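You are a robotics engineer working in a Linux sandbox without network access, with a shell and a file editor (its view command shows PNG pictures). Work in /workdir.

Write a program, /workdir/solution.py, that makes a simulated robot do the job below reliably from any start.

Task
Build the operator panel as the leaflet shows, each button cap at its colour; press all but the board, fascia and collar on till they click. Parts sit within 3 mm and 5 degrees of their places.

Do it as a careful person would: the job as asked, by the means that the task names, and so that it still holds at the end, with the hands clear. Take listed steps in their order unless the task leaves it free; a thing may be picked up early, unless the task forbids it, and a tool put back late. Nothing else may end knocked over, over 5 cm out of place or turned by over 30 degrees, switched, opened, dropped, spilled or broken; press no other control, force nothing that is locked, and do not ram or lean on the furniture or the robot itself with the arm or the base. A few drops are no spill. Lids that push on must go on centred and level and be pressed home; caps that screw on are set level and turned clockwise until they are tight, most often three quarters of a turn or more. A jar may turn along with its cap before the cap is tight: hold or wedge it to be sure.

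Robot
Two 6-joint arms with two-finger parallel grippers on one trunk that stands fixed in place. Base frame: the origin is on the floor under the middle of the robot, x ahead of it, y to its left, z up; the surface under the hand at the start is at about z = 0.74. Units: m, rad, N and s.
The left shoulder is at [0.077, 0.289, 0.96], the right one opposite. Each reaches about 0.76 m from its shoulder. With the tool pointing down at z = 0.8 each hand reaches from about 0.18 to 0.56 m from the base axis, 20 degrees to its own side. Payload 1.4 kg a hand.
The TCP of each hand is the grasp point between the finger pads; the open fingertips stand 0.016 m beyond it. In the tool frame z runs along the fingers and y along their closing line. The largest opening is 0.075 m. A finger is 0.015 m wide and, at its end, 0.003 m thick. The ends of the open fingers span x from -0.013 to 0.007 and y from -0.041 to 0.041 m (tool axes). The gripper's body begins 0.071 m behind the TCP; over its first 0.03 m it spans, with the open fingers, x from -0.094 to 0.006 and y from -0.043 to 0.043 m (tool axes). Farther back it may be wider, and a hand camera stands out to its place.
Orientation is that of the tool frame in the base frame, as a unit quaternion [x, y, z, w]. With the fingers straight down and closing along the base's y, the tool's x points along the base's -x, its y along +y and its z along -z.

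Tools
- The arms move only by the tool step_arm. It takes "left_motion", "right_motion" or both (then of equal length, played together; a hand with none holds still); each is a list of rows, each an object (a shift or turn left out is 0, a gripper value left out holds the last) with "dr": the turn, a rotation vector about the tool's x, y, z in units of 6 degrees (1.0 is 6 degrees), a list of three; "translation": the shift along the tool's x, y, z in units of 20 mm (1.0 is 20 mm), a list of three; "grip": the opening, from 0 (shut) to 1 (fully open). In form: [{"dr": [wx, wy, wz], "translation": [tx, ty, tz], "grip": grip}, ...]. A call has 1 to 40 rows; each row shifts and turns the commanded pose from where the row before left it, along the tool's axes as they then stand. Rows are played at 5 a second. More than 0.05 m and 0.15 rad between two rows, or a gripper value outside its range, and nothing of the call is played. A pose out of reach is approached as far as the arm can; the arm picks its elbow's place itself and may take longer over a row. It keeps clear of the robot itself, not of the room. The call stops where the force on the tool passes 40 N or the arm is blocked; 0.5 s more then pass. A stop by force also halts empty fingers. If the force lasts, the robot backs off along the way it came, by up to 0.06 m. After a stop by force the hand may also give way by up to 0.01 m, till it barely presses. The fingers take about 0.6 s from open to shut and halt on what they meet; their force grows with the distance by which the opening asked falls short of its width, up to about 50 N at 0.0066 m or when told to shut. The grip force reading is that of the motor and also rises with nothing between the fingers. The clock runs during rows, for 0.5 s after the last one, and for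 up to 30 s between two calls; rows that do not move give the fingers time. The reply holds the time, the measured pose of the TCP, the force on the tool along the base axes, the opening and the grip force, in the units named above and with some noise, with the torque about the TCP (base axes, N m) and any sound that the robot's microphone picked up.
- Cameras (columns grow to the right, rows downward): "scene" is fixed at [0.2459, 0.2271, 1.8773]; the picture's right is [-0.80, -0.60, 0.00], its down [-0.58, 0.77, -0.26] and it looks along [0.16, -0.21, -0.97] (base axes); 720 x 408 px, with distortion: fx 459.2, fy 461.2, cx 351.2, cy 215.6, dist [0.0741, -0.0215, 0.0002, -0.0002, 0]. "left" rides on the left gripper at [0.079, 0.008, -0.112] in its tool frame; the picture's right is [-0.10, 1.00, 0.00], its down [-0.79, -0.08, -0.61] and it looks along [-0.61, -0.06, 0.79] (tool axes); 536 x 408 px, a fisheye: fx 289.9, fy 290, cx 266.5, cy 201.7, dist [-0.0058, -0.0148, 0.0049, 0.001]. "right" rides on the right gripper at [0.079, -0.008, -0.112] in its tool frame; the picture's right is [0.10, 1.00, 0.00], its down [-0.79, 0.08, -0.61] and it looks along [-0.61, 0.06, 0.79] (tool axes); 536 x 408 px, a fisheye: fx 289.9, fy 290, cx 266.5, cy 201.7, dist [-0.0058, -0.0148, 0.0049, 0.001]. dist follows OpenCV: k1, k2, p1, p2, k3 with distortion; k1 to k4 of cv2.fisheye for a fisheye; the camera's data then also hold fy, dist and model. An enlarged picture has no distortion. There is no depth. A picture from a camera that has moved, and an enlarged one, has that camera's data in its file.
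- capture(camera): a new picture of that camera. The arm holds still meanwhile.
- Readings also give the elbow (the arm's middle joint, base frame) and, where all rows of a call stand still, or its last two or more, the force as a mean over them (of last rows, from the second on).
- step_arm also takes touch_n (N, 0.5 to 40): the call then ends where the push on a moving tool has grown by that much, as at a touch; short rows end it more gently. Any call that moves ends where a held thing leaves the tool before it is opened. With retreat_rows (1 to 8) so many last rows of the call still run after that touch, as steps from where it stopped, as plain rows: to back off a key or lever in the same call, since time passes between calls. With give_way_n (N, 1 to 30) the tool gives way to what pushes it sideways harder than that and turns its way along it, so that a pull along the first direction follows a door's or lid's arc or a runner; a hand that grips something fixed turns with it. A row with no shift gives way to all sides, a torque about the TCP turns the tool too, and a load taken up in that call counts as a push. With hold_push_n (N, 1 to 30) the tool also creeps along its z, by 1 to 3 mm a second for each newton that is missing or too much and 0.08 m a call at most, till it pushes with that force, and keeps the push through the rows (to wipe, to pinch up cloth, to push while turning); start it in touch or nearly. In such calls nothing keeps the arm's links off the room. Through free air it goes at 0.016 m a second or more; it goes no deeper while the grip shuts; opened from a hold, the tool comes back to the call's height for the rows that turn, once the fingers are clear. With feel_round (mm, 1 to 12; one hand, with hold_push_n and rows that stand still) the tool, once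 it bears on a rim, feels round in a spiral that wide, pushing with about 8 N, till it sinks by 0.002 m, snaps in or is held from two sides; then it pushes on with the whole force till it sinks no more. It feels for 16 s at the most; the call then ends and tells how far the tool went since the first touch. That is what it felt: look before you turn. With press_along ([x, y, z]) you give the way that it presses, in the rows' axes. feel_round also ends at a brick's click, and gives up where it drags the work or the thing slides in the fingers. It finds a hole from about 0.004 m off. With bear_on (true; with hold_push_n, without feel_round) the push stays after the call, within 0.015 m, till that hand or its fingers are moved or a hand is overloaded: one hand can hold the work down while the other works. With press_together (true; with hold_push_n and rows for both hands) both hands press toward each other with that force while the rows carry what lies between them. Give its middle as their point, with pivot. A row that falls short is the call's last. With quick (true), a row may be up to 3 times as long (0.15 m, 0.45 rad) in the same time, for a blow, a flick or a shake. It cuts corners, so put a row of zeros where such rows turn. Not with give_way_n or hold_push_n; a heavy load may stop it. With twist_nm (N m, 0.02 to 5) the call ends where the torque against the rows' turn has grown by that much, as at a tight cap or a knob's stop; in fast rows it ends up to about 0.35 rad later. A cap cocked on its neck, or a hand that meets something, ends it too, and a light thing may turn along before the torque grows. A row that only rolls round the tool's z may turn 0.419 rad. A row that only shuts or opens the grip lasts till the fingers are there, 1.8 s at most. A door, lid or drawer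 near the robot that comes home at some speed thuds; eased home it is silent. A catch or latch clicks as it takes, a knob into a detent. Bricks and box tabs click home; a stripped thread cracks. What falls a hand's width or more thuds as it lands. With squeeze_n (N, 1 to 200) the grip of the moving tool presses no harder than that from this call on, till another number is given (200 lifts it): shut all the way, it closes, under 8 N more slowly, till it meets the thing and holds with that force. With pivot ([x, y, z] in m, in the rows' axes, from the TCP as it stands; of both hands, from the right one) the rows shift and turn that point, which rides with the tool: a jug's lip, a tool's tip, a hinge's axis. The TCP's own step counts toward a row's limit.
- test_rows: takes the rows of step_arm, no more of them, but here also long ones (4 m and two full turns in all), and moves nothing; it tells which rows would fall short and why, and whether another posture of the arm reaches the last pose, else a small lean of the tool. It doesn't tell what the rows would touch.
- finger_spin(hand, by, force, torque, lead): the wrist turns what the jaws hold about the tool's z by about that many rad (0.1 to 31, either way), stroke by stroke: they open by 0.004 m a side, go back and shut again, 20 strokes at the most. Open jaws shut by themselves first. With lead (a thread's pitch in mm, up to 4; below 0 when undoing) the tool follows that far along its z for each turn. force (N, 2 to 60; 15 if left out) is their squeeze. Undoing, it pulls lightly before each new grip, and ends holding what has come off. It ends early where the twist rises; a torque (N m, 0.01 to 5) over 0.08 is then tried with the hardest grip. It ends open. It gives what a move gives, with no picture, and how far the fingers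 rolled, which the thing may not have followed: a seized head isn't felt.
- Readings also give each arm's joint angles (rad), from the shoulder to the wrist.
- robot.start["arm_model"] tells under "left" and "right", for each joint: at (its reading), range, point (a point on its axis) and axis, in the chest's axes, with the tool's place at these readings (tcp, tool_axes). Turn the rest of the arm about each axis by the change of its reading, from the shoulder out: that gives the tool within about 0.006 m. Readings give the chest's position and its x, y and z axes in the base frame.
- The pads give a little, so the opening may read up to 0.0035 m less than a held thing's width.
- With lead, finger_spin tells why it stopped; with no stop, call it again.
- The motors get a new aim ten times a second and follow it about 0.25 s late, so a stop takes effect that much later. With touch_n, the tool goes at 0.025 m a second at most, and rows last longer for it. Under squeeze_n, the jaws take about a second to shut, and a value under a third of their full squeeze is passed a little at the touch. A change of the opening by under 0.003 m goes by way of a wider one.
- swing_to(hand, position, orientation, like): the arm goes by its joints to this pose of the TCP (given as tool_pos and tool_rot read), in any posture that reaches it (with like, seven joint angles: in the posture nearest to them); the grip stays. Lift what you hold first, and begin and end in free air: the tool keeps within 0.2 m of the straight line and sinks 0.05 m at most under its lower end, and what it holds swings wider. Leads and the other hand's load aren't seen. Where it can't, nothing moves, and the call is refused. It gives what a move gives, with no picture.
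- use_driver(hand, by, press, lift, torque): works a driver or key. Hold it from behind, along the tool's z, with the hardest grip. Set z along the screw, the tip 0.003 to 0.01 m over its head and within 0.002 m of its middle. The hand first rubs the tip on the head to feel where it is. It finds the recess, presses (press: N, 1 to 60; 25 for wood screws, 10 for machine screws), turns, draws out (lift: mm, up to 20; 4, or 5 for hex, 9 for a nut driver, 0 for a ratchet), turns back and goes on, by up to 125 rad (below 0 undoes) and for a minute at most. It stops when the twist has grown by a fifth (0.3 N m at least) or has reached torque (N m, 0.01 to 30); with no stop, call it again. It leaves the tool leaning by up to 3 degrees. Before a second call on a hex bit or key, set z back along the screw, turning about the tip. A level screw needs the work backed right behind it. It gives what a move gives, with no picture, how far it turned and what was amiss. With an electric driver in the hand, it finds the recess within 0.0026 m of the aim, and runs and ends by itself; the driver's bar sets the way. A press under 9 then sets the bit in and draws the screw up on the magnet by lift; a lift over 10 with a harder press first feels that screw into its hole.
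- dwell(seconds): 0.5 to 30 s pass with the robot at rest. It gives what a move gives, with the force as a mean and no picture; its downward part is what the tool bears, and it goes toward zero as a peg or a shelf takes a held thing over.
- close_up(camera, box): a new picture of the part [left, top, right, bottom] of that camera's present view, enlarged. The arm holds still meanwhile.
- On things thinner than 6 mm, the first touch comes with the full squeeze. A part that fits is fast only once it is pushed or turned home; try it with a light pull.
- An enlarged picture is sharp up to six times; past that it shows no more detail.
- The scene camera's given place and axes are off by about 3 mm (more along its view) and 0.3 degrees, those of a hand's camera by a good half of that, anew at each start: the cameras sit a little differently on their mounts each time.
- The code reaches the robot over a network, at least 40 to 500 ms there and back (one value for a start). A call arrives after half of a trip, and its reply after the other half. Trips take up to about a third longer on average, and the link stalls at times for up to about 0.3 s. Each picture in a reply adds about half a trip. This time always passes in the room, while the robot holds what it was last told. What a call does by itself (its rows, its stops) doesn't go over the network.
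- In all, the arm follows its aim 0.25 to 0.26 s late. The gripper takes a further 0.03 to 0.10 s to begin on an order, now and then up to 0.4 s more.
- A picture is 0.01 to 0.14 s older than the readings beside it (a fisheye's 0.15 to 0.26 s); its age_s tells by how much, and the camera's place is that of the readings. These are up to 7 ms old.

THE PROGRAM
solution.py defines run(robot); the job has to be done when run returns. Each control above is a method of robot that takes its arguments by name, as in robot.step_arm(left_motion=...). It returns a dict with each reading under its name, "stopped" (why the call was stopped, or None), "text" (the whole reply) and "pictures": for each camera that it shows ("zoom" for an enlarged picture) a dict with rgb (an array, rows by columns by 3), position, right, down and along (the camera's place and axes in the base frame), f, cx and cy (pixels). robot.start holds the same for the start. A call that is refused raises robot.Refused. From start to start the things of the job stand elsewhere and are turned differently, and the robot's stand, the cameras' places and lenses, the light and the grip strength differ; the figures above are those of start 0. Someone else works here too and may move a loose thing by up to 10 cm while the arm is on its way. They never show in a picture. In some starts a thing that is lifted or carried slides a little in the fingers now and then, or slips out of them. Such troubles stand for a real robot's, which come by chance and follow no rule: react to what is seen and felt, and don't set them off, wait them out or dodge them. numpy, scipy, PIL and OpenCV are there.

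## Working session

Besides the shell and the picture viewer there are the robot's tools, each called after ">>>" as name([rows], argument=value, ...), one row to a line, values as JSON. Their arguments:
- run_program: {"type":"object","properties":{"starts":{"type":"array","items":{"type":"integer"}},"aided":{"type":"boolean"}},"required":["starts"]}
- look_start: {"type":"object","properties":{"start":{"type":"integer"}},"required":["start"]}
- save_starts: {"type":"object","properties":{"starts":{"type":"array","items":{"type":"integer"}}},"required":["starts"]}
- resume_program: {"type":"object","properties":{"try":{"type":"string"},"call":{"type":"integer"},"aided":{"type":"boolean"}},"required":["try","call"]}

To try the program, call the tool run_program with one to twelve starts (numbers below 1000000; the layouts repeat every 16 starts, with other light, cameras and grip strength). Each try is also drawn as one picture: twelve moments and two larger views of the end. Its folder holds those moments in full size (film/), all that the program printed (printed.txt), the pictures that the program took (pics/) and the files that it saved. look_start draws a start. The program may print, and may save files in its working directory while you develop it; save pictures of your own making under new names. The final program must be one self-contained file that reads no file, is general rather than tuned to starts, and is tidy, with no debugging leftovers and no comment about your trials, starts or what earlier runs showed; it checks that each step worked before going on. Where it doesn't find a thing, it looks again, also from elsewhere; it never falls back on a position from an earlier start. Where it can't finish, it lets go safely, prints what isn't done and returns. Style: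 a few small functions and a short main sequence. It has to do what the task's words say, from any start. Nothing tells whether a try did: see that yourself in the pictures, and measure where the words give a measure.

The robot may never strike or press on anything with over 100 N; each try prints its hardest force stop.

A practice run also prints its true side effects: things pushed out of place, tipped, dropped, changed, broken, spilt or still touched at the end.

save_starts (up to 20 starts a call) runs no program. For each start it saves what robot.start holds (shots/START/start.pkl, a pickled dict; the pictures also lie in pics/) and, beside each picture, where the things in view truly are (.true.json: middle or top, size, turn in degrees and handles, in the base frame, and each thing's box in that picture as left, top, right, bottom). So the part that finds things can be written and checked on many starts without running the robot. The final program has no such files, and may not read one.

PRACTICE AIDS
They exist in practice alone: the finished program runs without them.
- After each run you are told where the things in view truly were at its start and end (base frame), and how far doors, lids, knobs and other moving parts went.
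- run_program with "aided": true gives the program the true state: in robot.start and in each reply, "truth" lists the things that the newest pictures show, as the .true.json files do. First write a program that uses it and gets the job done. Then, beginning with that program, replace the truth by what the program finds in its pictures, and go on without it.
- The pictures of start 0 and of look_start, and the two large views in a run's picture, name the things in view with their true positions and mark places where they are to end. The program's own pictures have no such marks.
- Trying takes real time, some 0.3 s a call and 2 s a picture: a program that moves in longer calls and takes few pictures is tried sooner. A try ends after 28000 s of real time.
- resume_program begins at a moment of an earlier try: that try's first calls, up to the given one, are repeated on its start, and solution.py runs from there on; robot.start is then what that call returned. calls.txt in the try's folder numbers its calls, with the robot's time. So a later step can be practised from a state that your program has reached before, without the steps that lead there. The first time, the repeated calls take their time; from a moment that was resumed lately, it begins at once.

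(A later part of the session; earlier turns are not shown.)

```bash
cd /workdir && cat src/4_vision.py src/6_survey.py
```

```text
# ---------------------------------------------------------------- pictures

BENCH = np.array([105, 150, 183])
HUES = {'red': (-20, 12), 'orange': (12, 35), 'yellow': (35, 70), 'green': (90, 175),
        'blue': (219, 255)}
FINGER = np.array([[x, y, z] for x, z, thick in (
    (4.2, 16, 2), (5.7, 14, 2.8), (-6.2, 16, 2), (-9.2, 13, 2.8), (5.7, -14, 7.7), (-30, -11, 7.7))
    for y in (0.4, thick)])
FINGER_ROOT = np.array([[x, y, z] for x, z, thick in (
    (6, -11, 7.5), (-30, -11, 7.5), (6, -66, 32), (-100, -56, 24)) for y in (0, thick)])
PALM = np.array([[x, y, z] for x in (10, -108) for y in (-75, 75) for z in (-58, -110)])


def both_fingers(points, width):
    return [(points + [0, width / 2, 0]) * [1, side, 1] for side in (1, -1)]


def picture_pose(picture):
    axes = np.c_[picture['right'], picture['down'], picture['along']]
    return twist(np.r_[np.multiply(picture['position'], 1000) - TABLE,
                       Rotation.from_matrix(axes).as_rotvec()])


def hidden(points, eye, boxes):
    """Tells for each point and box whether the box lies between the point and the eye."""
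    ray = eye - points
    start = points + ray / norm(ray, axis=1, keepdims=True)
    crossings = (boxes - start[:, None, None]) / (ray[:, None, None] + 1e-9)
    enter, leave = crossings.min(2).max(-1), crossings.max(2).min(-1)
    return (enter < leave) & (leave > 0) & (enter < 1)


class View:
    """A close-up from a hand camera, with the camera's true pose."""

    def __init__(self, picture, camera, tool, width, gain):
        self.rgb, self.camera, self.tool, self.gain = picture['rgb'], camera, tool, gain
        self.f, self.c = picture['f'], np.array([picture['cx'], picture['cy']])
        self.smooth = cv2.GaussianBlur(self.rgb.astype(np.float32), (0, 0), 0.8)
        self.eye, self.from_world = camera[:3, 3], inv(camera)
        hand = [PALM, *both_fingers(FINGER, width), *both_fingers(FINGER_ROOT, width)]
        self.hand = self.cover([apply(tool, points) for points in hand], 3 + self.f / 130)

    def depth(self, points):
        return apply(self.from_world, points)[..., 2]

    def in_front(self, points):
        return points[self.depth(points) > 30]

    def pixels(self, points):
        local = apply(self.from_world, points)
        return self.c + self.f * local[..., :2] / np.maximum(local[..., 2:], 1)

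    def ground(self, pixels, z):
        """Where the rays through some pixels meet the height z."""
        flat = (pixels - self.c) / self.f
        rays = np.concatenate([flat, np.ones_like(flat[..., :1])], -1) @ self.camera[:3, :3].T
        return self.eye + rays * (z - self.eye[2]) / np.minimum(rays[..., 2:], -1e-3)

    def cover(self, hulls, margin=0):
        """A mask of what some convex bodies cover."""
        mask = np.zeros(self.rgb.shape[:2], np.uint8)
        for points in filter(len, hulls):
            outline = cv2.convexHull(np.clip(self.pixels(points), -9999, 9999).round().astype(np.int32))
            cv2.fillConvexPoly(mask, outline, 1)
            if margin:
                cv2.polylines(mask, [outline], True, 1, int(2 * margin))
        return mask > 0

    def at(self, image, pixels):
        u, v = np.float32(pixels[..., 0]), np.float32(pixels[..., 1])
        return cv2.remap(image, u, v, cv2.INTER_LINEAR, borderMode=cv2.BORDER_REPLICATE)

    def clear(self, pixels):
        """Tells which pixels are in the picture and not on the hand."""
        good = ((pixels > 3) & (pixels < np.array(self.hand.shape[::-1]) - 4)).all(-1)
        good[good] = ~self.hand[tuple(pixels[good].astype(int).T[::-1])]
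        return good

    def bench_gain(self):
        """The gains that bring the table top to its usual colour."""
        hue, saturation, _ = cv2.split(cv2.cvtColor(self.smooth, cv2.COLOR_RGB2HSV))
        bench = (abs(hue - 205) < 15) & (abs(saturation - 0.5) < 0.2)
        return BENCH / np.median(self.smooth[bench], 0) if bench.mean() > 0.1 else np.ones(3)

    @cached_property
    def colours(self):
        """A mask for each colour name."""
        hue, saturation, value = cv2.split(cv2.cvtColor(np.float32(self.smooth * self.gain), cv2.COLOR_RGB2HSV))
        hue = np.where(hue > 330, hue - 360, hue)
        masks = {name: (hue >= low) & (hue < high) & (saturation > 0.33) & (value > 35)
                 for name, (low, high) in HUES.items()}
        masks['bench'] = (hue > 192) & (hue < 219) & (saturation > 0.28) & (value > 50)
        rest = ~np.any(list(masks.values()), 0)
        masks['black'], masks['white'] = rest & (value < 110), rest & (value >= 110)
        return {name: mask & ~self.hand for name, mask in masks.items()}

    @cached_property
    def stencil(self):
        """The same view with a light table and everything else dark."""
        other = copy(self)
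        other.smooth = cv2.GaussianBlur(np.float32(np.dstack([self.colours['bench']] * 3)) * 100, (0, 0), 1.2)
        return other

    def outline(self, pieces, T, others=()):
        """Points on the outlines of a shape at pose T that can be seen, with normals and shades."""
        found = []
        for index, (points, shade, _) in enumerate(pieces):
            world = apply(T, points)
            depth = self.depth(world)
            if shade is UNSEEN or depth.min() < 10:
                continue
            pixels = self.pixels(world)
            i = cv2.convexHull(np.float32(pixels), returnPoints=False).ravel()
            j = np.roll(i, -1)
            side = pixels[j] - pixels[i]
            length = norm(side, axis=1) + 1e-9
            ends = np.cumsum(length)
            count = int(np.clip(ends[-1] / 6, 12, 3000))
            along = (np.arange(count) + 0.5) * ends[-1] / count
            k = np.searchsorted(ends, along)
            t = 1 - (ends[k] - along) / length[k]
            t = (t * depth[i[k]] / (t * depth[i[k]] + (1 - t) * depth[j[k]]))[:, None]
            found.append(np.c_[points[i[k]] * (1 - t) + points[j[k]] * t,
                               side[k, ::-1] * [1, -1] / length[k, None],
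                               np.full((count, 2), (shade, index))])
        found = np.vstack(found + [np.zeros((0, 7))])
        found = found[self.clear(self.pixels(apply(T, found[:, :3])))]
        solid = np.flatnonzero([piece[2] for piece in pieces])
        boxes = np.array([[points.min(0), points.max(0)] for points, _, _ in pieces])[solid]
        behind = hidden(found[:, :3], apply(inv(T), self.eye), boxes)
        found = found[~(behind & (found[:, 6:] != solid)).any(1)]
        for other in others:
            local = inv(other.pose)
            found = found[~hidden(apply(local @ T, found[:, :3]), apply(local, self.eye), other.boxes).any(1)]
        return found[:, :3], found[:, 3:5], found[:, 5]

    def edges(self, pixels, normals, shades, reach):
        """The way along each normal to the nearest good edge, and how much that edge counts."""
        steps = np.arange(-reach - 1.5, reach + 1.6, 0.5)
        across = pixels[:, None] + normals[:, None] * steps[:, None]
        along = (normals[:, ::-1] * [1, -1])[:, None]
        profile = sum(self.at(self.smooth, across + k * along) for k in (-1, 0, 1)) / 3
        change = profile[:, 4:] - profile[:, :-4]
        size = norm(change, axis=2) * (change.sum(2) * shades[:, None] <= 0)
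        before, middle, after = size[:, :-2], size[:, 1:-1], size[:, 2:]
        strength = middle * np.sqrt(70 / (profile[:, 3:-3].mean(2) + 5))
        score = ((middle >= before) & (middle > after)) * strength / (strength + 25)
        k = (score * np.exp(-0.72 * (steps[3:-3] / reach) ** 2)).argmax(1)
        a, b, c, strength, score = (m[np.arange(len(k)), k] for m in (before, middle, after, strength, score))
        way = steps[3:-3][k] + 0.25 * (a - c) / np.minimum(a - 2 * b + c, -1e-6)
        good = (score > 0) & (strength > 5)
        return way * good, good * strength / (strength + 12)

    def fit(self, pieces, T, spread, others=(), axes=None, prior=None, reaches=(10, 6, 4, 3, 2)):
        """Moves a shape onto the picture's edges.

        The shape is expected at the prior pose, within spread along and about the given axes.
        Returns its pose, the share of its outline that was found, and the pose's covariance.
        """
        prior = T if prior is None else prior
        axes = prior if axes is None else axes
        stiffness = np.diag(1 / np.square(spread))
        for reach in reaches:
            points, normals, shades = self.outline(pieces, T, others)
            if len(points) < 10:
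                return prior, 0, inv(stiffness)
            zoom = max(self.f / np.median(self.depth(apply(T, points))) / 5, 1)
            reach *= zoom
            pixels = self.pixels(apply(T, points))
            way, worth = self.edges(pixels, normals, shades, reach)
            goals = pixels + normals * way[:, None]
            for scale in (reach / 2, reach / 3, reach / 4):
                world = apply(T, points)
                pixels = self.pixels(world)
                miss = ((goals - pixels) * normals).sum(1)
                weight = worth / (1 + (miss / scale) ** 2) ** 2 * 60 / len(points)
                slope = np.c_[self.f * normals, -((pixels - self.c) * normals).sum(1)]
                slope = slope / self.depth(world)[:, None] @ (self.from_world @ axes)[:3, :3]
                slope = np.c_[slope, np.cross(apply(inv(axes), world), slope)]
                normal = slope.T @ (slope * weight[:, None]) + stiffness
                pull = slope.T @ (weight * miss) - stiffness @ untwist(inv(axes) @ T @ inv(prior) @ axes)
                T = axes @ twist(np.linalg.solve(normal, pull)) @ inv(axes) @ T
        return T, np.mean((worth > 0) & (abs(miss) < 1.2 * zoom)), inv(normal)

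    def search(self, pieces, guesses, span, others=()):
        """Slides a shape over the picture, from each guess; returns the pose that matches best."""
        blurred = cv2.GaussianBlur(self.smooth, (0, 0), 1.5)
        slope = cv2.Sobel(blurred, -1, 1, 0) + 1j * cv2.Sobel(blurred, -1, 0, 1)
        slope = np.take_along_axis(slope, abs(slope).argmax(2)[..., None], 2)[..., 0]
        field = slope ** 2 / (abs(slope) + 1e-6) / (abs(slope) + 25) * ~self.hand
        field = np.float32(np.dstack([field.real, field.imag]))
        best = (-1, guesses[0])
        for T in guesses:
            points, normals, _ = self.outline(pieces, T, others)
            if len(points) < 10:
                continue
            keep = slice(None, None, 1 + len(points) // 300)
            world, (nx, ny) = apply(T, points[keep]), normals[keep].T
            middle = world.mean(0)
            most = min(span * self.f / self.depth(middle), 80)
            moves = np.mgrid[-most:most:2.5, -most:most:2.5].reshape(2, -1).T
            seen = self.at(field, self.pixels(world) + moves[:, None])
            scores = (seen * np.c_[nx * nx - ny * ny, 2 * nx * ny]).sum(2).mean(1)
            if scores.max() > best[0]:
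                moved = self.ground(self.pixels(middle) + moves[scores.argmax()], middle[2])
                best = (scores.max(), shift(*(moved - middle)) @ T)
        return best[1]

    def locate(self, pieces, guess, spread, span, others=(), tries=6):
        """Fits a shape that stands on the table from a rough guess, first by its silhouette."""
        body = [(pieces[0][0], DARKER, True)]
        jitter = np.random.default_rng(0).normal(size=(tries, 6)) * np.minimum(spread, (0, 0, 99, 1, 1, 0.1))
        best = (guess, 0, None)
        for k in range(tries):
            T = self.stencil.search(body, [guess @ twist(jitter[k] * 0.7 * (k > 0))], span, others)
            T = self.stencil.fit(body, T, spread, others, prior=guess, reaches=(30, 20, 12, 8))[0]
            best = max(best, self.fit(pieces, T, spread, others, prior=guess), key=lambda found: found[1])
            if best[1] > 0.85:
                break
        return best


def blobs(mask, least):
    """The connected patches of a mask, as arrays of pixels, largest first."""
    opened = cv2.morphologyEx(np.uint8(mask), cv2.MORPH_OPEN, np.ones((3, 3), np.uint8))
    _, labels, stats, _ = cv2.connectedComponentsWithStats(opened)
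    order = [k for k in np.argsort(-stats[:, 4]) if k and stats[k, 4] >= least]
    return [np.argwhere(labels == k)[:, ::-1].astype(float) for k in order]


def rectangle(view, blob, z):
    """The pose on the table, length and width of the rectangle round a blob at height z."""
    (x, y), (a, b), angle = cv2.minAreaRect(np.float32(view.ground(blob, z)[:, :2]))
    return shift(x, y) @ turn('z', (angle + 90 * (b > a)) * DEG), max(a, b), min(a, b)


# ---------------------------------------------------------------- calibrating

RESTING = np.array([20, 20, 3, 0.01, 0.01, 0.3])
UNCALIBRATED = np.array([30, 30, 25, 0.06, 0.06, 0.1])
PARKED = (-45, 250, 260, 0)
OVERVIEWS = ((30, 370, 300, 15), (30, 410, 300, 25), (45, 400, 300, 25), (15, 370, 300, 20),
             (40, 300, 270, 5), (55, 340, 300, 15))


def fingertips(arm):
    """Where the open fingers truly are, from where they were expected, and how sure that is."""
    fingers = both_fingers(FINGER, arm.width)
    view = arm.look(apply(arm.pose, np.vstack(fingers)), 4)
    view.hand = view.cover([apply(view.tool, [[x, y, z] for y in (-70, 70) for x, z in (
        (6.5, -9), (6.5, -50), (-100, -50), (-30, 35))])])
    pieces = [(finger, DARKER, False) for finger in fingers]
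    T = view.search(pieces, view.tool @ shift(*np.outer((-0.5, 0, 0.87), np.arange(-3, 4, 1.5))), 5)
    T, quality, _ = view.fit(pieces, T, (1.5, 1.5, 1.5, 0.002, 0.002, 0.003), prior=view.tool)
    return quality, (inv(view.tool) @ T)[:3, 3]


def find_mount(arm):
    """Corrects the place of the camera on the hand by the sight of the fingers."""
    sights = []
    for station in (PARKED, (-20, 330, 260, 0), (0, 300, 240, 0), (20, 300, 240, 0)):
        arm.go(arm.station(*station), width=OPEN)
        sights.append(fingertips(arm))
        if sum(quality > 0.85 for quality, _ in sights) == 2:
            break
    best = sorted(sights, key=lambda sight: -sight[0])[:2]
    arm.mount = shift(*-np.mean([offset for _, offset in best], 0)) @ arm.given_mount


def housing_in(view):
    """The pose of the housing in a wide view, and its covariance; or None."""
    for blob in blobs(view.colours['white'], 1500):
        T, length, width = rectangle(view, blob, 19)
        if 200 < length < 360 and 120 < width < 260:
            facing = T @ turn('z', np.pi * (T[0, 1] < 0))
            T, quality, covariance = view.locate(SHAPES['housing'], facing, UNCALIBRATED, 20)
            if quality > 0.75:
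                return T, covariance
    return None


def find_housing(arm, housing):
    """Looks for the housing. Its first sighting fixes its pose for both arms."""
    for station in OVERVIEWS:
        arm.go(arm.station(*station))
        view = arm.close_up(WIDE)
        view.gain = arm.gain = view.bench_gain()
        found = housing_in(view)
        if found:
            housing = housing or Thing('housing', level(found[0]))
            arm.learn(view, *found, housing.pose)
            return housing
    raise Trouble('the housing was not found')


def varied_views(arm, housing, count):
    """Poses that show the housing, in postures as unlike each other as can be."""
    inward, radius, z, swivel, pitch = np.mgrid[0:65:8, 240:560:40, 140:300:50, -45:46:15, -10:41:10].reshape(5, -1)
    poses = arm.station(inward, radius, z, pitch, swivel)
    q, room = arm.calibration.joints(poses)
    pixels = arm.fisheye(apply(housing.pose, ring(0, 0, 30, 110, 65)), poses)
    good = ((room > 0.15) & ((pixels > (40, 15)) & (pixels < (496, 300))).all((1, 2))
            & (pixels[..., 1].mean(1) < 200) & (norm(poses[:, :3, 3] - housing.centre(), axis=1) < 290)
            & (poses[:, 0, 3] < housing.centre()[0]) & ((poses @ arm.mount)[:, 0, 3] > 190))
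    poses, q = poses[good], q[good]
    distance = norm(q - arm.calibration.joints(arm.pose)[0], axis=1)
    chosen = []
    for _ in range(min(count, len(poses))):
        chosen.append(distance.argmax())
        distance = np.minimum(distance, norm(q - q[chosen[-1]], axis=1))
    return poses[sorted(chosen, key=lambda k: q[k, 5])]


def calibrate(arm, housing):
    for pose in varied_views(arm, housing, 8):
        arm.go(pose)
        view = arm.look(housing.body(), 15)
        T, quality, covariance = view.locate(housing.pieces, housing.pose, UNCALIBRATED, 30)
        if quality > 0.75:
            arm.learn(view, T, covariance, housing.pose)
    if len(arm.calibration.sights) < 5:
        raise Trouble(f'the {arm.side} arm could not be calibrated')


# ---------------------------------------------------------------- finding things

WIDE = (90, 15, 446, 270)
SURVEY = ((40, 390, 300, 15), (5, 390, 300, 15), (-25, 390, 300, 15),
          (-25, 230, 260, 0), (10, 230, 260, 0), (45, 230, 260, 0))
SECOND_SURVEY = ((55, 330, 230, 0), (40, 480, 260, 25), (20, 480, 260, 25), (20, 330, 230, 0),
                 (-10, 330, 230, 0), (-10, 470, 260, 20), (-45, 330, 250, 5), (-10, 170, 230, -10),
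                 (35, 170, 230, -10), (70, 230, 240, 0))
KINDS_BY_COLOUR = {'red': ('mushroom',), 'orange': ('cap', 'relay'), 'yellow': ('cap', 'collar'),
                   'green': ('cap',), 'blue': ('cap', 'screen'),
                   'white': ('cap', 'knob', 'rivet', 'window', 'screen')}

INVENTORY = {'rack': 1, 'board': 1, 'screen': 1, 'relay': 2, 'fascia': 1, 'rivet': 4,
             'window': 1, 'cap': 6, 'knob': 2, 'collar': 1, 'mushroom': 1}


def colour_of(view, pixels):
    """The strong colour that fills a good part of some pixels, else white."""
    index = tuple(np.clip(pixels, 0, len(view.rgb) - 1).astype(int).T[::-1])
    shares = {name: view.colours[name][index].mean() for name in HUES}
    name = max(shares, key=shares.get)
    return name if shares[name] > 0.3 else 'white'


class Bench:
    """The table and what is known to stand on it."""

    def __init__(self, housing):
        x, y, yaw = np.mgrid[-150:151:8, 130:300:5, -14:15:1.5].reshape(3, -1)
        self.stands = housing.pose @ shift(x, y) @ turn('z', yaw * DEG)
        self.votes = np.zeros(len(x))
        self.things = [housing, Thing('leaflet', self.stands[0])]
        self.edge = np.zeros((0, 2), np.float32)

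    def all(self, kind):
        return [thing for thing in self.things if thing.kind == kind]

    def one(self, kind):
        return next(iter(self.all(kind)), None)

    def others(self, thing):
        return [other for other in self.things if other is not thing]

    def missing(self):
        return [kind for kind, count in INVENTORY.items() if len(self.all(kind)) < count]

    def add(self, thing):
        """Adds a part. Of two in one place, or of too many of a kind, the least sure is dropped."""
        self.things.append(thing)
        rivals = [other for other in self.things if other.loose
                  and norm(other.centre() - thing.centre()) < (other.size[1] + thing.size[1]) / 3]
        crowd = rivals if len(rivals) > 1 else self.all(thing.kind)
        if len(rivals) > 1 or len(crowd) > INVENTORY[thing.kind]:
            self.things.remove(min(crowd, key=lambda other: other.sureness if other.loose else np.inf))

    def panel(self):
        """The housing and the parts that are fitted to it."""
        return [thing for thing in self.things if not thing.loose and thing.kind not in ('rack', 'leaflet')]

    def unexplained(self, view, mask):
        """The part of a mask that lies over the table and on nothing that is known."""
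        edge = np.linspace(self.edge, np.roll(self.edge, 1, 0), 30).reshape(-1, 2)
        table = view.cover([view.in_front(np.c_[edge, np.zeros(len(edge))])])
        table = cv2.erode(np.uint8(table), np.ones((7, 7), np.uint8)) > 0
        known = view.cover([view.in_front(thing.body()) for thing in self.things], 2 + view.f / 250)
        return mask & table & ~view.hand & ~known

    def extend(self, view):
        """Adds the table top that a wide view shows."""
        for blob in blobs(view.colours['bench'], 3000):
            points = view.ground(blob[::7], 0)
            points = points[norm(points - view.eye, axis=1) < 900, :2]
            self.edge = cv2.convexHull(np.float32(np.r_[self.edge, points]))[:, 0]

    def add_rack(self, view):
        """Looks for the rack in front of the housing."""
        guess = self.one('housing').pose @ shift(y=-150)
        T, quality, _ = view.locate(SHAPES['rack'], guess, RESTING, 40, self.things, 1)
        if quality > 0.8 and view.clear(view.pixels(apply(T, ring(0, 0, 9, 90, 14)))).all():
            self.things.append(Thing('rack', level(T)))

    def place_leaflet(self, view):
        """Lets a view vote for the poses of the leaflet that have paper inside and table outside."""
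        table = cv2.GaussianBlur(np.float32(view.colours['bench']) - 0.5, (0, 0), 1)
        table[view.cover([view.in_front(thing.body()) for thing in self.things if thing.kind != 'leaflet'])] = 0
        for margin in (-15, -4, 4, 15):
            rim = [(x, abs(margin) * (0.42 if margin < 0 else -1), max(-margin, 0)) for x in range(-180, 181, 40)]
            rim += [(side * (210 + 2 * margin), 0.42 * z, z) for side in (-1, 1) for z in range(8, 80, 12)]
            pixels = view.pixels(apply(self.stands, rim))
            self.votes += np.sign(margin) * (view.at(table, pixels) * view.clear(pixels)).sum(1)
        self.one('leaflet').pose = self.stands[self.votes.argmax()]

    def add_plate(self, arm, view, kind, colour):
        """Looks for the board or the fascia by its colour."""
        for blob in blobs(self.unexplained(view, view.colours[colour]), 500)[:2]:
            T, length, width = rectangle(view, blob, 5)
            if 120 < length < 300 and 60 < width < 220 and not self.one(kind):
                near = arm.look(apply(T, ring(0, 0, 20, 110, 70)), 25)
                guesses = T @ turn('z', np.arange(4) * np.pi / 2)
                T, quality, _ = max((near.locate(SHAPES[kind], guess, RESTING, 40, self.things, 2)
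                                     for guess in guesses), key=lambda found: found[1])
                if quality > 0.7:
                    self.add(Thing(kind, level(T)))

    def identify(self, view, point):
        """The small part that a close-up shows near a point, or None."""
        patches = blobs(self.unexplained(view, ~view.colours['bench']), 150)
        if not patches:
            return None
        blob = min(patches, key=lambda blob: norm(blob - view.pixels(point), axis=1).min())
        T, length, _ = rectangle(view, blob, 12)
        colour = colour_of(view, blob)
        best = (0.72, None)
        for kind in KINDS_BY_COLOUR[colour]:
            thing = Thing(kind, T, colour)
            yaws = [0] if thing.round else range(0, 180, 6)
            guess = view.search(thing.pieces, T @ turn('z', np.multiply(yaws, DEG)), 8 + length / 4, self.things)
            found, quality, _ = view.fit(thing.pieces, guess, RESTING * [1, 1, 0.5, 1, 1, 1], self.things)
            if quality > best[0] and abs(found[2, 3]) < 6:
                thing.pose, thing.sureness = level(found), quality - norm(point - view.eye) / 3000
                best = (quality, thing)
        return best[1]

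    def drop_absent(self, view):
        """Forgets the loose parts in whose place a view shows bare table."""
        for thing in [thing for thing in self.things if thing.loose]:
            if view.depth(thing.body()).min() > 40 and view.clear(view.pixels(thing.body())).all():
                covered = view.cover([apply(thing.pose, solid) for solid in thing.solids])
                if view.colours['bench'][covered].mean() > 0.65:
                    self.things.remove(thing)

    def scan(self, arm):
        """Takes a wide view and brings what is known up to date with it."""
        view = arm.close_up(WIDE)
        self.extend(view)
        self.drop_absent(view)
        self.place_leaflet(view)
        if not self.one('rack'):
            self.add_rack(view)
        for kind, colour in (('board', 'green'), ('fascia', 'black')):
            if not self.one(kind):
                self.add_plate(arm, view, kind, colour)
        for blob in blobs(self.unexplained(view, ~view.colours['bench']), 25):
            T, length, width = rectangle(view, blob, 12)
            point = apply(T, [0, 0, 12])
            if 6 < width < 90 and length < 130 and norm(point - view.eye) < 680:
                thing = self.identify(arm.look(point, length / 2 + 16), point)
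                if thing:
                    self.add(thing)



def first_look(arms):
    """Calibrates both arms on the housing and looks over the table."""
    bench = None
    arms[1].go(arms[1].station(*PARKED))
    for arm in arms:
        find_mount(arm)
        housing = find_housing(arm, bench and bench.one('housing'))
        calibrate(arm, housing)
        bench = bench or Bench(housing)
        for station in SURVEY:
            arm.go(arm.station(*station))
            bench.scan(arm)
        arm.go(arm.station(*PARKED))
    return bench
```

```bash
cd /workdir && cat src/7_plan.py; cat build.py hooks.py x/full.py x/dbg.py sh.py ed.py
```

```text
# ---------------------------------------------------------------- planning

# A grip: its middle (x, y), the height of the fingertips, the turn of the closing line from
# the part's y axis in degrees, the width between the fingers, and a cost.
GRIPS = {
    'board': [*[(x, -47, 27, 90, 34, 0) for x in (-56, -28, 0, 28, 56)],
              *[(*POST, 31, yaw, 15.4, 0.3) for yaw in range(0, 180, 30)],
              (-85, 12, 27, 0, 46.8, 0.3)],
    'fascia': [(-85, 22, 6, 90, 70, 0.2), *[(x, 57.5, 6, 0, 35, 0) for x in (-26, -12, 2)]],
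    'screen': [(0, 0, 5, 0, 32, 0), (0, 0, 5, 90, 72, 0.8)],
    'relay': [(0, 0, low, yaw, width, low / 60) for low in (6, 10) for yaw, width in ((0, 18), (90, 22))],
    'rivet': [(0, 0, 19.3, 0, 14, 0)],
    'window': [(0, 0, 9, 0, 48, 0)],
    'cap': [(0, 0, 5, 0, 18, 0)],
    'knob': [(0, 0, 5, 0, 22, 0)],
    'collar': [(0, 0, 2.8, 0, 44, 0)],
    'mushroom': [(0, 0, 9, 0, 36, 0)],
}
PITCHES = np.arange(-10, 61, 5) * DEG
PAD = shift(z=10)
PLAY = 7
TRANSFER = 1.5
GRID_ORIGIN, GRID_SIZE = np.array([0, -750]), np.array([1200, 1600])


def hand_points(gap):
    """Points on the hand's outside, about gap apart, and the finger that each moves with."""
    finger = []
    for z in np.arange(16, -62, -gap * 0.7):
        back = np.interp(-z, (-16, 0, 11, 23, 54), (-6, -18, -30, -44, -100))
        thick = np.interp(-z, (-16, 0, 11, 45, 66), (2.2, 5, 7.5, 20, 32))
        finger += [(x, y, z) for x in np.linspace(6, back, 2 + int((6 - back) / gap / (1 + (z < -20))))
                   for y in np.linspace(0, thick, 2 + int(thick / gap / 1.5))]
    palm = [(x, y, -56) for x in np.linspace(16, -114, 2 + int(80 / gap)) for y in np.linspace(-52, 52, 2 + int(60 / gap))]
    wrist = [(x, y, z) for x, z in ((16, -100), (-114, -100), (-5, -200), (-83, -200)) for y in (-58, 0, 58)]
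    camera = [(88 + 22 * np.cos(a), y, -120 + 22 * np.sin(a))
              for a in np.linspace(-0.6, 2.4, 2 + int(30 / gap)) for y in np.linspace(-26, 26, 2 + int(40 / gap))]
    points = np.r_[finger, np.multiply(finger, (1, -1, 1)), palm, wrist, camera]
    sides = np.repeat([1, -1, 0], [len(finger), len(finger), len(points) - 2 * len(finger)])
    return points, np.outer(sides, (0, 0.5, 0))


FINE_HAND, COARSE_HAND = hand_points(6), hand_points(30)


def underside(thing, margin):
    """Points over the footprint of a thing and a margin round it."""
    hx, hy = thing.size[:2] / 2 + margin
    x, y = np.meshgrid(np.linspace(-hx, hx, 2 + int(hx / 5)), np.linspace(-hy, hy, 2 + int(hy / 5)))
    return np.c_[x.ravel(), y.ravel(), np.full(x.size, 0.5)]


class Relief:
    """The heights of what stands on the table, with the small loose parts kept apart."""

    def __init__(self, bench, things):
        self.small = [thing for thing in things if thing.loose and thing.size[0] < 100]
        self.fixed, self.low = np.ones(GRID_SIZE, np.float32), np.zeros(GRID_SIZE, np.float32)
        self.owner = np.zeros(GRID_SIZE, np.int32)
        self.paint(self.fixed, bench.edge, 0, 0)
        solids = [apply(thing.pose, solid) for thing in things if thing not in self.small for solid in thing.solids]
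        for solid in sorted(solids, key=lambda solid: solid[:, 2].max()):
            self.paint(self.fixed, solid, solid[:, 2].max(), 1)
        for k, thing in enumerate(self.small):
            self.paint(self.low, thing.body(), thing.body()[:, 2].max() + 4, 4)
            self.paint(self.owner, thing.body(), 1 << k, 4)

    @staticmethod
    def paint(layer, points, value, margin):
        outline = cv2.convexHull((points[:, :2] - GRID_ORIGIN)[:, ::-1].round().astype(np.int32))
        cv2.fillConvexPoly(layer, outline, float(value))
        if margin:
            cv2.polylines(layer, [outline], True, float(value), 2 * margin)

    def clash(self, points):
        """For sets of points: whether they hit something fixed, and a bit for each small part hit."""
        i, j = np.moveaxis(np.clip(points[..., :2] - GRID_ORIGIN + 0.5, 0, GRID_SIZE - 1).astype(np.int32), -1, 0)
        z = points[..., 2]
        return (z < self.fixed[i, j]).any(-1), np.bitwise_or.reduce(self.owner[i, j] * (z < self.low[i, j]), -1)

    def cost(self, points):
        hit, bits = self.clash(points)
        return np.where(hit, np.inf, TRANSFER * np.bitwise_count(bits))

    def in_the_way(self, points):
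        bits = self.clash(points)[1]
        return [thing for k, thing in enumerate(self.small) if bits >> k & 1]


class Grasp:
    """Ways to hold a part: tool poses in the part's frame, openings to come with, and costs."""

    def __init__(self, tool, width, cost):
        self.tool, self.width, self.cost = tool, width, cost
        self.opening = np.minimum(width + PLAY, OPEN)

    def __getitem__(self, k):
        return Grasp(self.tool[k], self.width[k], self.cost[k])

    def hand(self, poses, model=FINE_HAND):
        points, spread = model
        return apply(poses, points + spread * np.asarray(self.opening)[..., None, None])


def presses_of(thing):
    """Grips that set the fingertips on top of a part, on its frame if it has one."""
    spans = [(0, 0)] if thing.round else [(0, thing.size[1] - 9), (90, min(thing.size[0] - 9, 73))]
    return [(0, 0, thing.size[2] + 1, yaw, span - PLAY, 0) for yaw, span in spans]


def grasps_of(thing, grips=None):
    flips = (0, 180) if SYMMETRY.get(thing.kind) == 1 else (0,)
    x, y, low, yaw, width, cost, flip, pitch = np.array(
        [(*grip, flip, pitch) for grip in grips or GRIPS[thing.kind] for flip in flips for pitch in PITCHES]).T
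    z = low + 6 * np.cos(pitch) + 5.5 * abs(np.sin(pitch))
    tool = shift(x, y, z) @ turn('z', (yaw + flip) * DEG) @ turn('y', -pitch) @ DOWN @ inv(PAD)
    grasps = Grasp(tool, width, cost + 0.7 * (pitch - 0.2) ** 2)
    points = grasps.hand(tool)[:, :, None]
    return grasps[~((points > thing.boxes[:, 0]) & (points < thing.boxes[:, 1])).all(-1).any((1, 2))]


def turns_of(thing, count=24):
    """The turns that leave a part as it was."""
    count = SYMMETRY.get(thing.kind, count)
    return turn('z', np.arange(count) * 2 * np.pi / count)


def reach_costs(arm, relief, poses, grasps, fine):
    """The cost of having the hand in each grasp (last axis) at each pose of the part."""
    tools = poses[..., None, :, :] @ grasps.tool
    q, room = arm.calibration.joints(tools)
    costs = np.where(room > 0.03, 2 * np.maximum(0.35 - room, 0) + 0.15 * (q[..., 4:] ** 2).sum(-1), np.inf)
    index = np.nonzero(np.isfinite(costs))
    for first in range(0, len(index[0]), 2000):
        part = tuple(axis[first:first + 2000] for axis in index)
        points = grasps[part[-1]].hand(tools[part], FINE_HAND if fine else COARSE_HAND)
        costs[part] += relief.cost(points)
        if fine:
            costs[part] += np.where(arm.calibration.joints(shift(z=45) @ tools[part])[1] > 0, 0, np.inf)
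            for way in ((3, 0, 0), (-3, 0, 0), (0, 3, 0), (0, -3, 0)):
                costs[part] += 0.25 * (relief.cost(points + way) > 0)
    return costs


def resting_places(bench, relief, thing, keep_free):
    """Poses in which a part can be set down for a while, away from some points, and their costs."""
    if thing.kind == 'rivet':
        poses = bench.one('rack').pose @ shift(np.array(RACK_XS), 0, 2.5)
        return poses, relief.cost(apply(poses, ring(0, 0, 20, 5)))
    big = thing.size[0] > 100
    yaws = [0] if thing.round else np.arange(0, 360 / SYMMETRY[thing.kind], 20)
    x, y, yaw = (a.ravel() for a in np.meshgrid(np.arange(200, 680, 24), np.arange(-420, 540, 24), yaws))
    poses = shift(x, y) @ turn('z', yaw * DEG)
    poses = poses[np.isfinite(relief.cost(apply(poses, ring(0, 0, 0.5, *thing.size[:2] / 2 + 8))))]
    if len(keep_free):
        poses = poses[KDTree(keep_free[:, :2]).query(poses[:, :2, 3])[0] > norm(thing.size[:2]) / 2 + 15]
    costs = relief.cost(apply(poses, underside(thing, 8 if big else 16)))
    costs += norm(poses[:, :2, 3] - bench.one('housing').pose[:2, 3], axis=1) / 1000
    keep = np.argsort(costs, kind='stable')[:min(np.isfinite(costs).sum(), 4000)]
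    keep = keep[::1 + len(keep) // (2000 if big else 700)]
    return poses[keep], costs[keep]


class Transfer:
    """One arm takes a part in some grasp from where it is to a pose; room is the space that takes."""

    def __init__(self, arm, thing, grasp, start, end, final, relief):
        self.arm, self.thing, self.grasp, self.start, self.end, self.final = arm, thing, grasp, start, end, final
        points = np.vstack([*grasp.hand(np.array([start, end]) @ grasp.tool), apply(end, underside(thing, 8))])
        self.room, self.blockers = points[points[:, 2] < 35], relief.in_the_way(points)


def costs_at(arms, relief, thing, grasps, poses, fine=True):
    """The costs of having a part at some poses, by its turn, the arm and the grasp (last axes)."""
    turned = poses[..., None, :, :] @ turns_of(thing, 24 if fine else 12)
    return np.stack([reach_costs(arm, relief, turned, grasps, fine) for arm in arms], -2)


def cheapest_way(start, end, stops, stop_costs, grasp_costs):
    """The cost of the best chain of transfers, its first arm and grasp, and its stops.

    start, end and each of stops hold the costs of being there by arm and grasp.
    Without an end, the first stop is the goal.
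    """
    values, onwards = [np.full(start.shape, np.inf) if end is None else end], []
    for _ in range(1 if end is None else 3):
        further = 0 if end is None else TRANSFER + (stops + grasp_costs + values[-1]).min((1, 2))
        onwards.append(stop_costs + further)
        values.append(np.minimum(values[0], (stops + onwards[-1][:, None, None]).min(0, initial=np.inf)))
    total = start + grasp_costs + values.pop()
    first = way = np.unravel_index(total.argmin(), total.shape)
    chain = []
    while onwards and (stops[:, *way] + onwards[-1]).min(initial=np.inf) < values[0][way]:
        chain.append((stops[:, *way] + onwards.pop()).argmin())
        way = np.unravel_index((stops[chain[-1]] + grasp_costs + values[len(onwards)]).argmin(), total.shape)
    return total.min(), first, chain


def plan(bench, arms, thing, goals, keep_free=(), hold=None):
    """The cost of bringing a part to one of some goals, or out of the way, and the first transfer.

    Stops on the way are first judged roughly, and exactly once they are part of the best chain.
    """
    relief = Relief(bench, bench.others(thing))
    grasps, turns = hold.grasp() if hold else grasps_of(thing), turns_of(thing)
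    costs = partial(costs_at, arms, relief, thing, grasps)
    here = np.zeros((1, 1, 1)) if hold else costs(thing.pose)
    there = None if goals is None else costs(goals) + 4 * tilt(goals)[:, None, None, None]
    ends = here.min(0), None if goals is None else there.min((0, 1))
    cost, way, chain = cheapest_way(*ends, here[:0], np.zeros(0), grasps.cost)
    if cost > TRANSFER + 0.5 and np.isfinite(here).any():
        places, place_costs = resting_places(bench, relief, thing, keep_free)
        stops = np.concatenate([costs(some, False).min(1) for some in np.array_split(places, 1 + len(places) // 100)])
        exact = {}
        while True:
            cost, way, chain = cheapest_way(*ends, stops, place_costs, grasps.cost)
            if cost == np.inf or exact.keys() >= set(chain):
                break
            for n in chain:
                exact[n] = costs(places[n])
                stops[n] = exact[n].min(0)
    if cost == np.inf:
        return cost, None
    poses, there = (places[chain[0]], exact[chain[0]]) if chain else (goals[:, None], there)
    end = (poses @ turns).reshape(-1, 4, 4)[there[..., *way].argmin()]
    start = thing.pose @ turns[here[:, *way].argmin()]
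    return cost, Transfer(arms[way[0]], thing, grasps[way[1]], start, end, not chain, relief)
import sys,glob
src=''.join(open(f).read() for f in sorted(glob.glob('/workdir/src/[0-9]*.py')))
if len(sys.argv)>1:
    src+=open('/workdir/hooks.py').read()+open('/workdir/x/dbg.py').read()
    src+=open(sys.argv[1]).read().replace("exec(open('/workdir/x/dbg.py').read())",'') if sys.argv[1].endswith('.py') else 'def experiment(R): go_on(R,%r,%s)\n'%(sys.argv[1],','.join(sys.argv[2:]))
open('/workdir/solution.py','w').write(src.rstrip()+'\n');compile(src,'s','exec');print(src.count('\n'),'lines')

# ==== development hooks (never part of the final program)
import pickle, time, sys, traceback
np.set_printoptions(precision=2, suppress=True, linewidth=190)
LOG = open('log.txt', 'w', buffering=1)
def log(*a): print(*a, file=LOG)
class Rec:
    def __init__(s, robot):
        s._r = robot; s.start = robot.start; s.Refused = robot.Refused; s.n = 0; s.t0 = time.time(); s.views = []; s.fits = []; s.calls = []; s.tag = ''; s.last = robot.start; s.wait = 0; s.more = {}
    def __getattr__(s, name):
        def call(**k):
            t = time.time(); r = getattr(s._r, name)(**k); s.wait += time.time() - t; s.n += 1; s.last = r
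            s.calls.append((s.n, name, k, {a: b for a, b in r.items() if a != 'pictures'}))
            extra = said(r) if name in ('step_arm', 'dwell') else ''
            if extra and not extra.startswith('heard: snap'): log('   !', s.n, extra[:200])
            return r
        return call
    def save(s):
        pickle.dump(dict(views=s.views, fits=s.fits, calls=s.calls, start=s.start, **s.more), open('rec.pkl', 'wb'))
REC = None
_close_up = Arm.close_up
def _cu(self, box):
    v = _close_up(self, box); v.n = REC.n
    REC.views.append(dict(n=REC.n, side=self.side, f=v.f, cx=v.c[0], cy=v.c[1], camera=v.camera, tool=v.tool, width=self.width, reading=self.reading, tag=REC.tag, gain=self.gain, caller=sys._getframe(1).f_code.co_name + '<' + sys._getframe(2).f_code.co_name))
    return v
Arm.close_up = _cu
_fit = View.fit
def _f(self, pieces, T, spread, others=(), **k):
    out = _fit(self, pieces, T, spread, others, **k)
    kind = next((a for a, b in SHAPES.items() if b is pieces), None)
    REC.fits.append(dict(n=getattr(self, 'n', -1), kind=kind, pieces=None if kind else [(np.float32(a), b, c) for a, b, c in pieces], T0=T, spread=spread, others=[(o.kind, o.pose) for o in others], k=k, T=out[0], q=out[1], cov=out[2], caller=sys._getframe(1).f_code.co_name))
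    return out
View.fit = _f
real_run = run
def run(robot):
    global REC
    REC = Rec(robot)
    try: experiment(REC)
    except Exception: traceback.print_exc(file=sys.stdout, limit=-4)
    REC.save(); print('calls', REC.n, 'real %.0f wait %.0f' % (time.time() - REC.t0, REC.wait))
def plain(arms, bench, **extra):
    return pickle.dumps(dict(arms=[dict({k: v for k, v in a.__dict__.items() if k not in ('robot', 'calibration', 'picture', 'reply', 'other', 'hold')}, picture={k: v for k, v in a.picture.items() if k != 'rgb'}, terms=a.calibration.terms, sights=a.calibration.sights) for a in arms],
        things=[{k: v for k, v in t.__dict__.items() if k not in ('pieces', 'solids', 'points', 'boxes', 'size', 'middle')} for t in bench.things], bench={k: v for k, v in bench.__dict__.items() if k not in ('things', 'stands', 'votes')}, extra=extra))
def snap(arms, bench, label='', **extra):
    REC.more.setdefault('snaps', {})[REC.n] = plain(arms, bench, **extra); log('@%d %s' % (REC.n, label))
def unplain(R, data):
    d = pickle.loads(data); arms = []
    for s in d['arms']:
        a = Arm.__new__(Arm); a.calibration = Calibration(s['side']); a.calibration.terms = s.pop('terms'); a.calibration.sights = s.pop('sights'); a.__dict__.update(s); a.robot = R; a.hold = None; a.at_rest = False; arms.append(a)
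    arms[0].other, arms[1].other = arms[::-1]
    things = []
    for s in d['things']:
        t = Thing(s['kind'], s['pose'], s['colour']); t.__dict__.update(s); things.append(t)
    bench = Bench(things[0]); bench.__dict__.update(d['bench']); bench.things = things
    bench.votes = -50 * norm((bench.stands - bench.one('leaflet').pose)[:, :3] * [200, 200, 0, 1], axis=(1, 2))
    return arms, bench, d['extra']
def restore(R, run, n):
    R.n = n
    return unplain(R, pickle.load(open('/workdir/runs/%s/rec.pkl' % run, 'rb'))['snaps'][n])
def tw(T): return untwist(T) * [1, 1, 1, 57.3, 57.3, 57.3]
def said(reply): return ' | '.join(l for l in reply['text'].split('\n') if l and not l.startswith(('left_', 'right_', 'chest', 't:', 'left joints', 'right joints')))
exec(open('/workdir/x/dbg.py').read())
def experiment(R): real_run(R)
def wrapf(name,after=None,before=None):
    f=globals()[name]
    def g(*a,**k):
        pre=before(*a,**k) if before else None
        r=f(*a,**k)
        if after: after(r,pre,*a,**k)
        return r
    globals()[name]=g
f1=lambda v:' '.join('%.1f'%x for x in v)
lastq=lambda:'%d q%.2f'%(REC.fits[-1]['n'],REC.fits[-1]['q'])
CUR={}
def pitch_of(m): return np.arccos(-(m.start@m.grasp.tool)[2,2])/DEG
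wrapf('sight',lambda r,p,arm,b,t:log('  sight',lastq(),f1(tw(inv(t.pose)@r)[[0,1,2,5]])))
def _pk(b,m): CUR.clear();log('=====',REC.n,m.thing,m.arm.side[0],'p%.0f w%.0f'%(pitch_of(m),m.grasp.width),m.start[:2,3].round(),'->',m.end[:2,3].round(),'FINAL' if m.final else 'aside')
wrapf('pick',lambda r,p,b,m:log('  picked w%.1f'%m.arm.hold.width,f1(tw(inv(m.grasp.tool@PAD)@m.arm.hold.tool@PAD)[[0,2,4]])),_pk)
wrapf('check_hold',lambda r,p,v,b,h:log('  hold',lastq(),f1(tw(inv(PAD)@inv(h.tool)@p@PAD))),lambda v,b,h:h.tool.copy())
wrapf('find_shift',lambda r,p,v,l,pt,o:log('  shift',lastq(),f1(apply(r,pt)-pt),'|',f1(tw(r)[3:])))
def _lu(r,p,arm,*a): CUR.update(h=arm.hold,pose=r);log('  lined',rel(arm))
wrapf('line_up',_lu)
def rel(arm): return f1(tw(inv(shift(*CUR['pose'][:3,3]))@arm.pose@inv(CUR['h'].tool)@inv(CUR['pose'])@shift(*CUR['pose'][:3,3])))
def wrapm(name):
    f=getattr(Arm,name)
    def g(s,*a,**k):
        f(s,*a,**k)
        log('   ',REC.n,name,f1(a[1:]),':',rel(s) if CUR and s.hold else '','F',f1(s.reply[s.side+'_wrist_force']),'SNAP' if s.clicked() else '')
    setattr(Arm,name,g)
wrapm('touch');wrapm('press')
wrapf('thumb',before=lambda *a:log('  THUMB'))
wrapf('inspect',lambda r,p,*a:log('  inspect',lastq(),f1(tw(inv(REC.fits[-1]['T0'])@REC.fits[-1]['T']))))
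wrapf('recover',before=lambda arms,b,t:log('  RECOVER',REC.n,t))
wrapf('read_colours',lambda r,p,a,b,s:log('  colours',REC.n,*[x.colour for x in s]))
SEATS=steps_of_leaflet();steps_of_leaflet=lambda:SEATS
def _sn(r,p,arms,bench,*a): snap(arms,bench,'',seats=[(s.done,s.colour) for s in sum(SEATS,[])])
wrapf('make_room',_sn);wrapf('fill_seat',_sn)
wrapf('first_look',lambda r,p,arms:snap(arms,r,'surveyed'))
def go_on(R,run,n,count=99):
    arms,bench,x=restore(R,run,n);seats=sum(SEATS,[])
    for s,(d,c) in zip(seats,x.get('seats',())): s.done,s.colour=d,c
    if 'seats' not in x: search(arms,bench,bench.one('housing').centre());persist(arms,bench,partial(make_room,arms,bench,seats))
    for step in SEATS:
        while count and not all(s.done for s in step): persist(arms,bench,partial(fill_seat,arms,bench,step));count-=1
from dv import *
r=Run(sys.argv[1]);ns=list(map(int,sys.argv[2].split(','))) if len(sys.argv)>2 else list(r.views)
r.show(ns,cols=int(sys.argv[3]) if len(sys.argv)>3 else 3,scale=float(sys.argv[4]) if len(sys.argv)>4 else .9)
def sub(p,*pairs):
    p='/workdir/'+p;s=open(p).read()
    for a,b in pairs:
        assert s.count(a)==1,(p,a,s.count(a))
        s=s.replace(a,b)
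    open(p,'w').write(s)
```

```bash
cd /workdir && python build.py x/full.py && cat dv.py
```

```text
1780 lines
# development helpers (offline)
import glob,pickle,sys,json
for _f in sorted(glob.glob('/workdir/src/[0-9]*.py')): exec(compile(open(_f).read(),_f,'exec'))
from mont import montage
np.set_printoptions(precision=2,suppress=True,linewidth=190)
def readpose(r,h):
    T=shift(*(np.multiply(r[h+'_tool_pos'],1000)-TABLE));T[:3,:3]=Rotation.from_quat(r[h+'_tool_rot']).as_matrix();return T
PAL=dict(red=(0,0,255),orange=(0,128,255),yellow=(0,255,255),green=(0,200,0),blue=(255,0,0),bench=(200,170,130),black=(40,40,40),white=(255,255,255))
def labels(v,gain=None):
    im=np.zeros_like(v.rgb)
    for k,m in v.colours.items(): im[m]=PAL[k]
    return im
def overlay(v,items,scale=1,text='',im=None):
    im=cv2.resize(v.rgb[:,:,::-1].copy(),None,fx=scale,fy=scale) if im is None else im
    for pieces,T,*others in items:
        P,n,sh=v.outline(pieces,T,*others)
        if len(P)<2: continue
        uv=v.pixels(apply(T,P));way,w=v.edges(uv,n,sh,2)
        for u,e,ww in zip(uv,way,w): cv2.circle(im,tuple(np.round(((u+.5)*scale-.5)*16).astype(int)),14,(0,255,0) if abs(e)<1.2 and ww>0 else(0,0,255),-1,cv2.LINE_AA,4)
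    for i,t in enumerate(text.split('\n')): cv2.putText(im,t,(4,16+18*i),0,.55,(0,0,0),3);cv2.putText(im,t,(4,16+18*i),0,.55,(0,255,255),1)
    return im
def oldview(p): return View(p,picture_pose(p),readpose(p['r'],p['cam']),p['r'][p['cam']+'_width']*1000,np.ones(3))
class Run:
    def __init__(s,name):
        s.dir=glob.glob(f'/workdir/runs/{name}')[0];s.d=pickle.load(open(s.dir+'/rec.pkl','rb'));s.views={v['n']:v for v in s.d['views']};s.fits=s.d['fits'];s.calls=s.d['calls']
        fs=sorted(glob.glob(s.dir+'/pics/*_zoom.png'),key=lambda f:int(f.split('/')[-1].split('_')[0]));s.files=dict(zip(list(s.views)[::-1],fs[::-1]))
    def view(s,n):
        r=s.views[n];rgb=cv2.imread(s.files[n])[:,:,::-1].copy()
        v=View(dict(r,rgb=rgb),r['camera'],r['tool'],r['width'],r['gain']);v.rec=r;v.gain=r['gain'];v.n=n;return v
    def show(s,ns,cols=4,scale=.8,out='v/a.png',last=False):
        ims=[]
        for n in ns:
            v=s.view(n);F=[f for f in s.fits if f['n']==n];by={}
            for f in F:
                if f['q']>=by.get(f['kind'],{'q':-1})['q'] or last: by[f['kind']]=f
            ims.append(overlay(v,[(f['pieces'] or SHAPES[f['kind']],f['T'],[Thing(*o) for o in f['others']]) for f in by.values()],text='%d %s %s\n'%(n,v.rec['side'],v.rec['caller'])+'\n'.join('%s %.2f'%(f['kind'],f['q']) for f in by.values())))
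        montage(ims,cols,out,scale)
```

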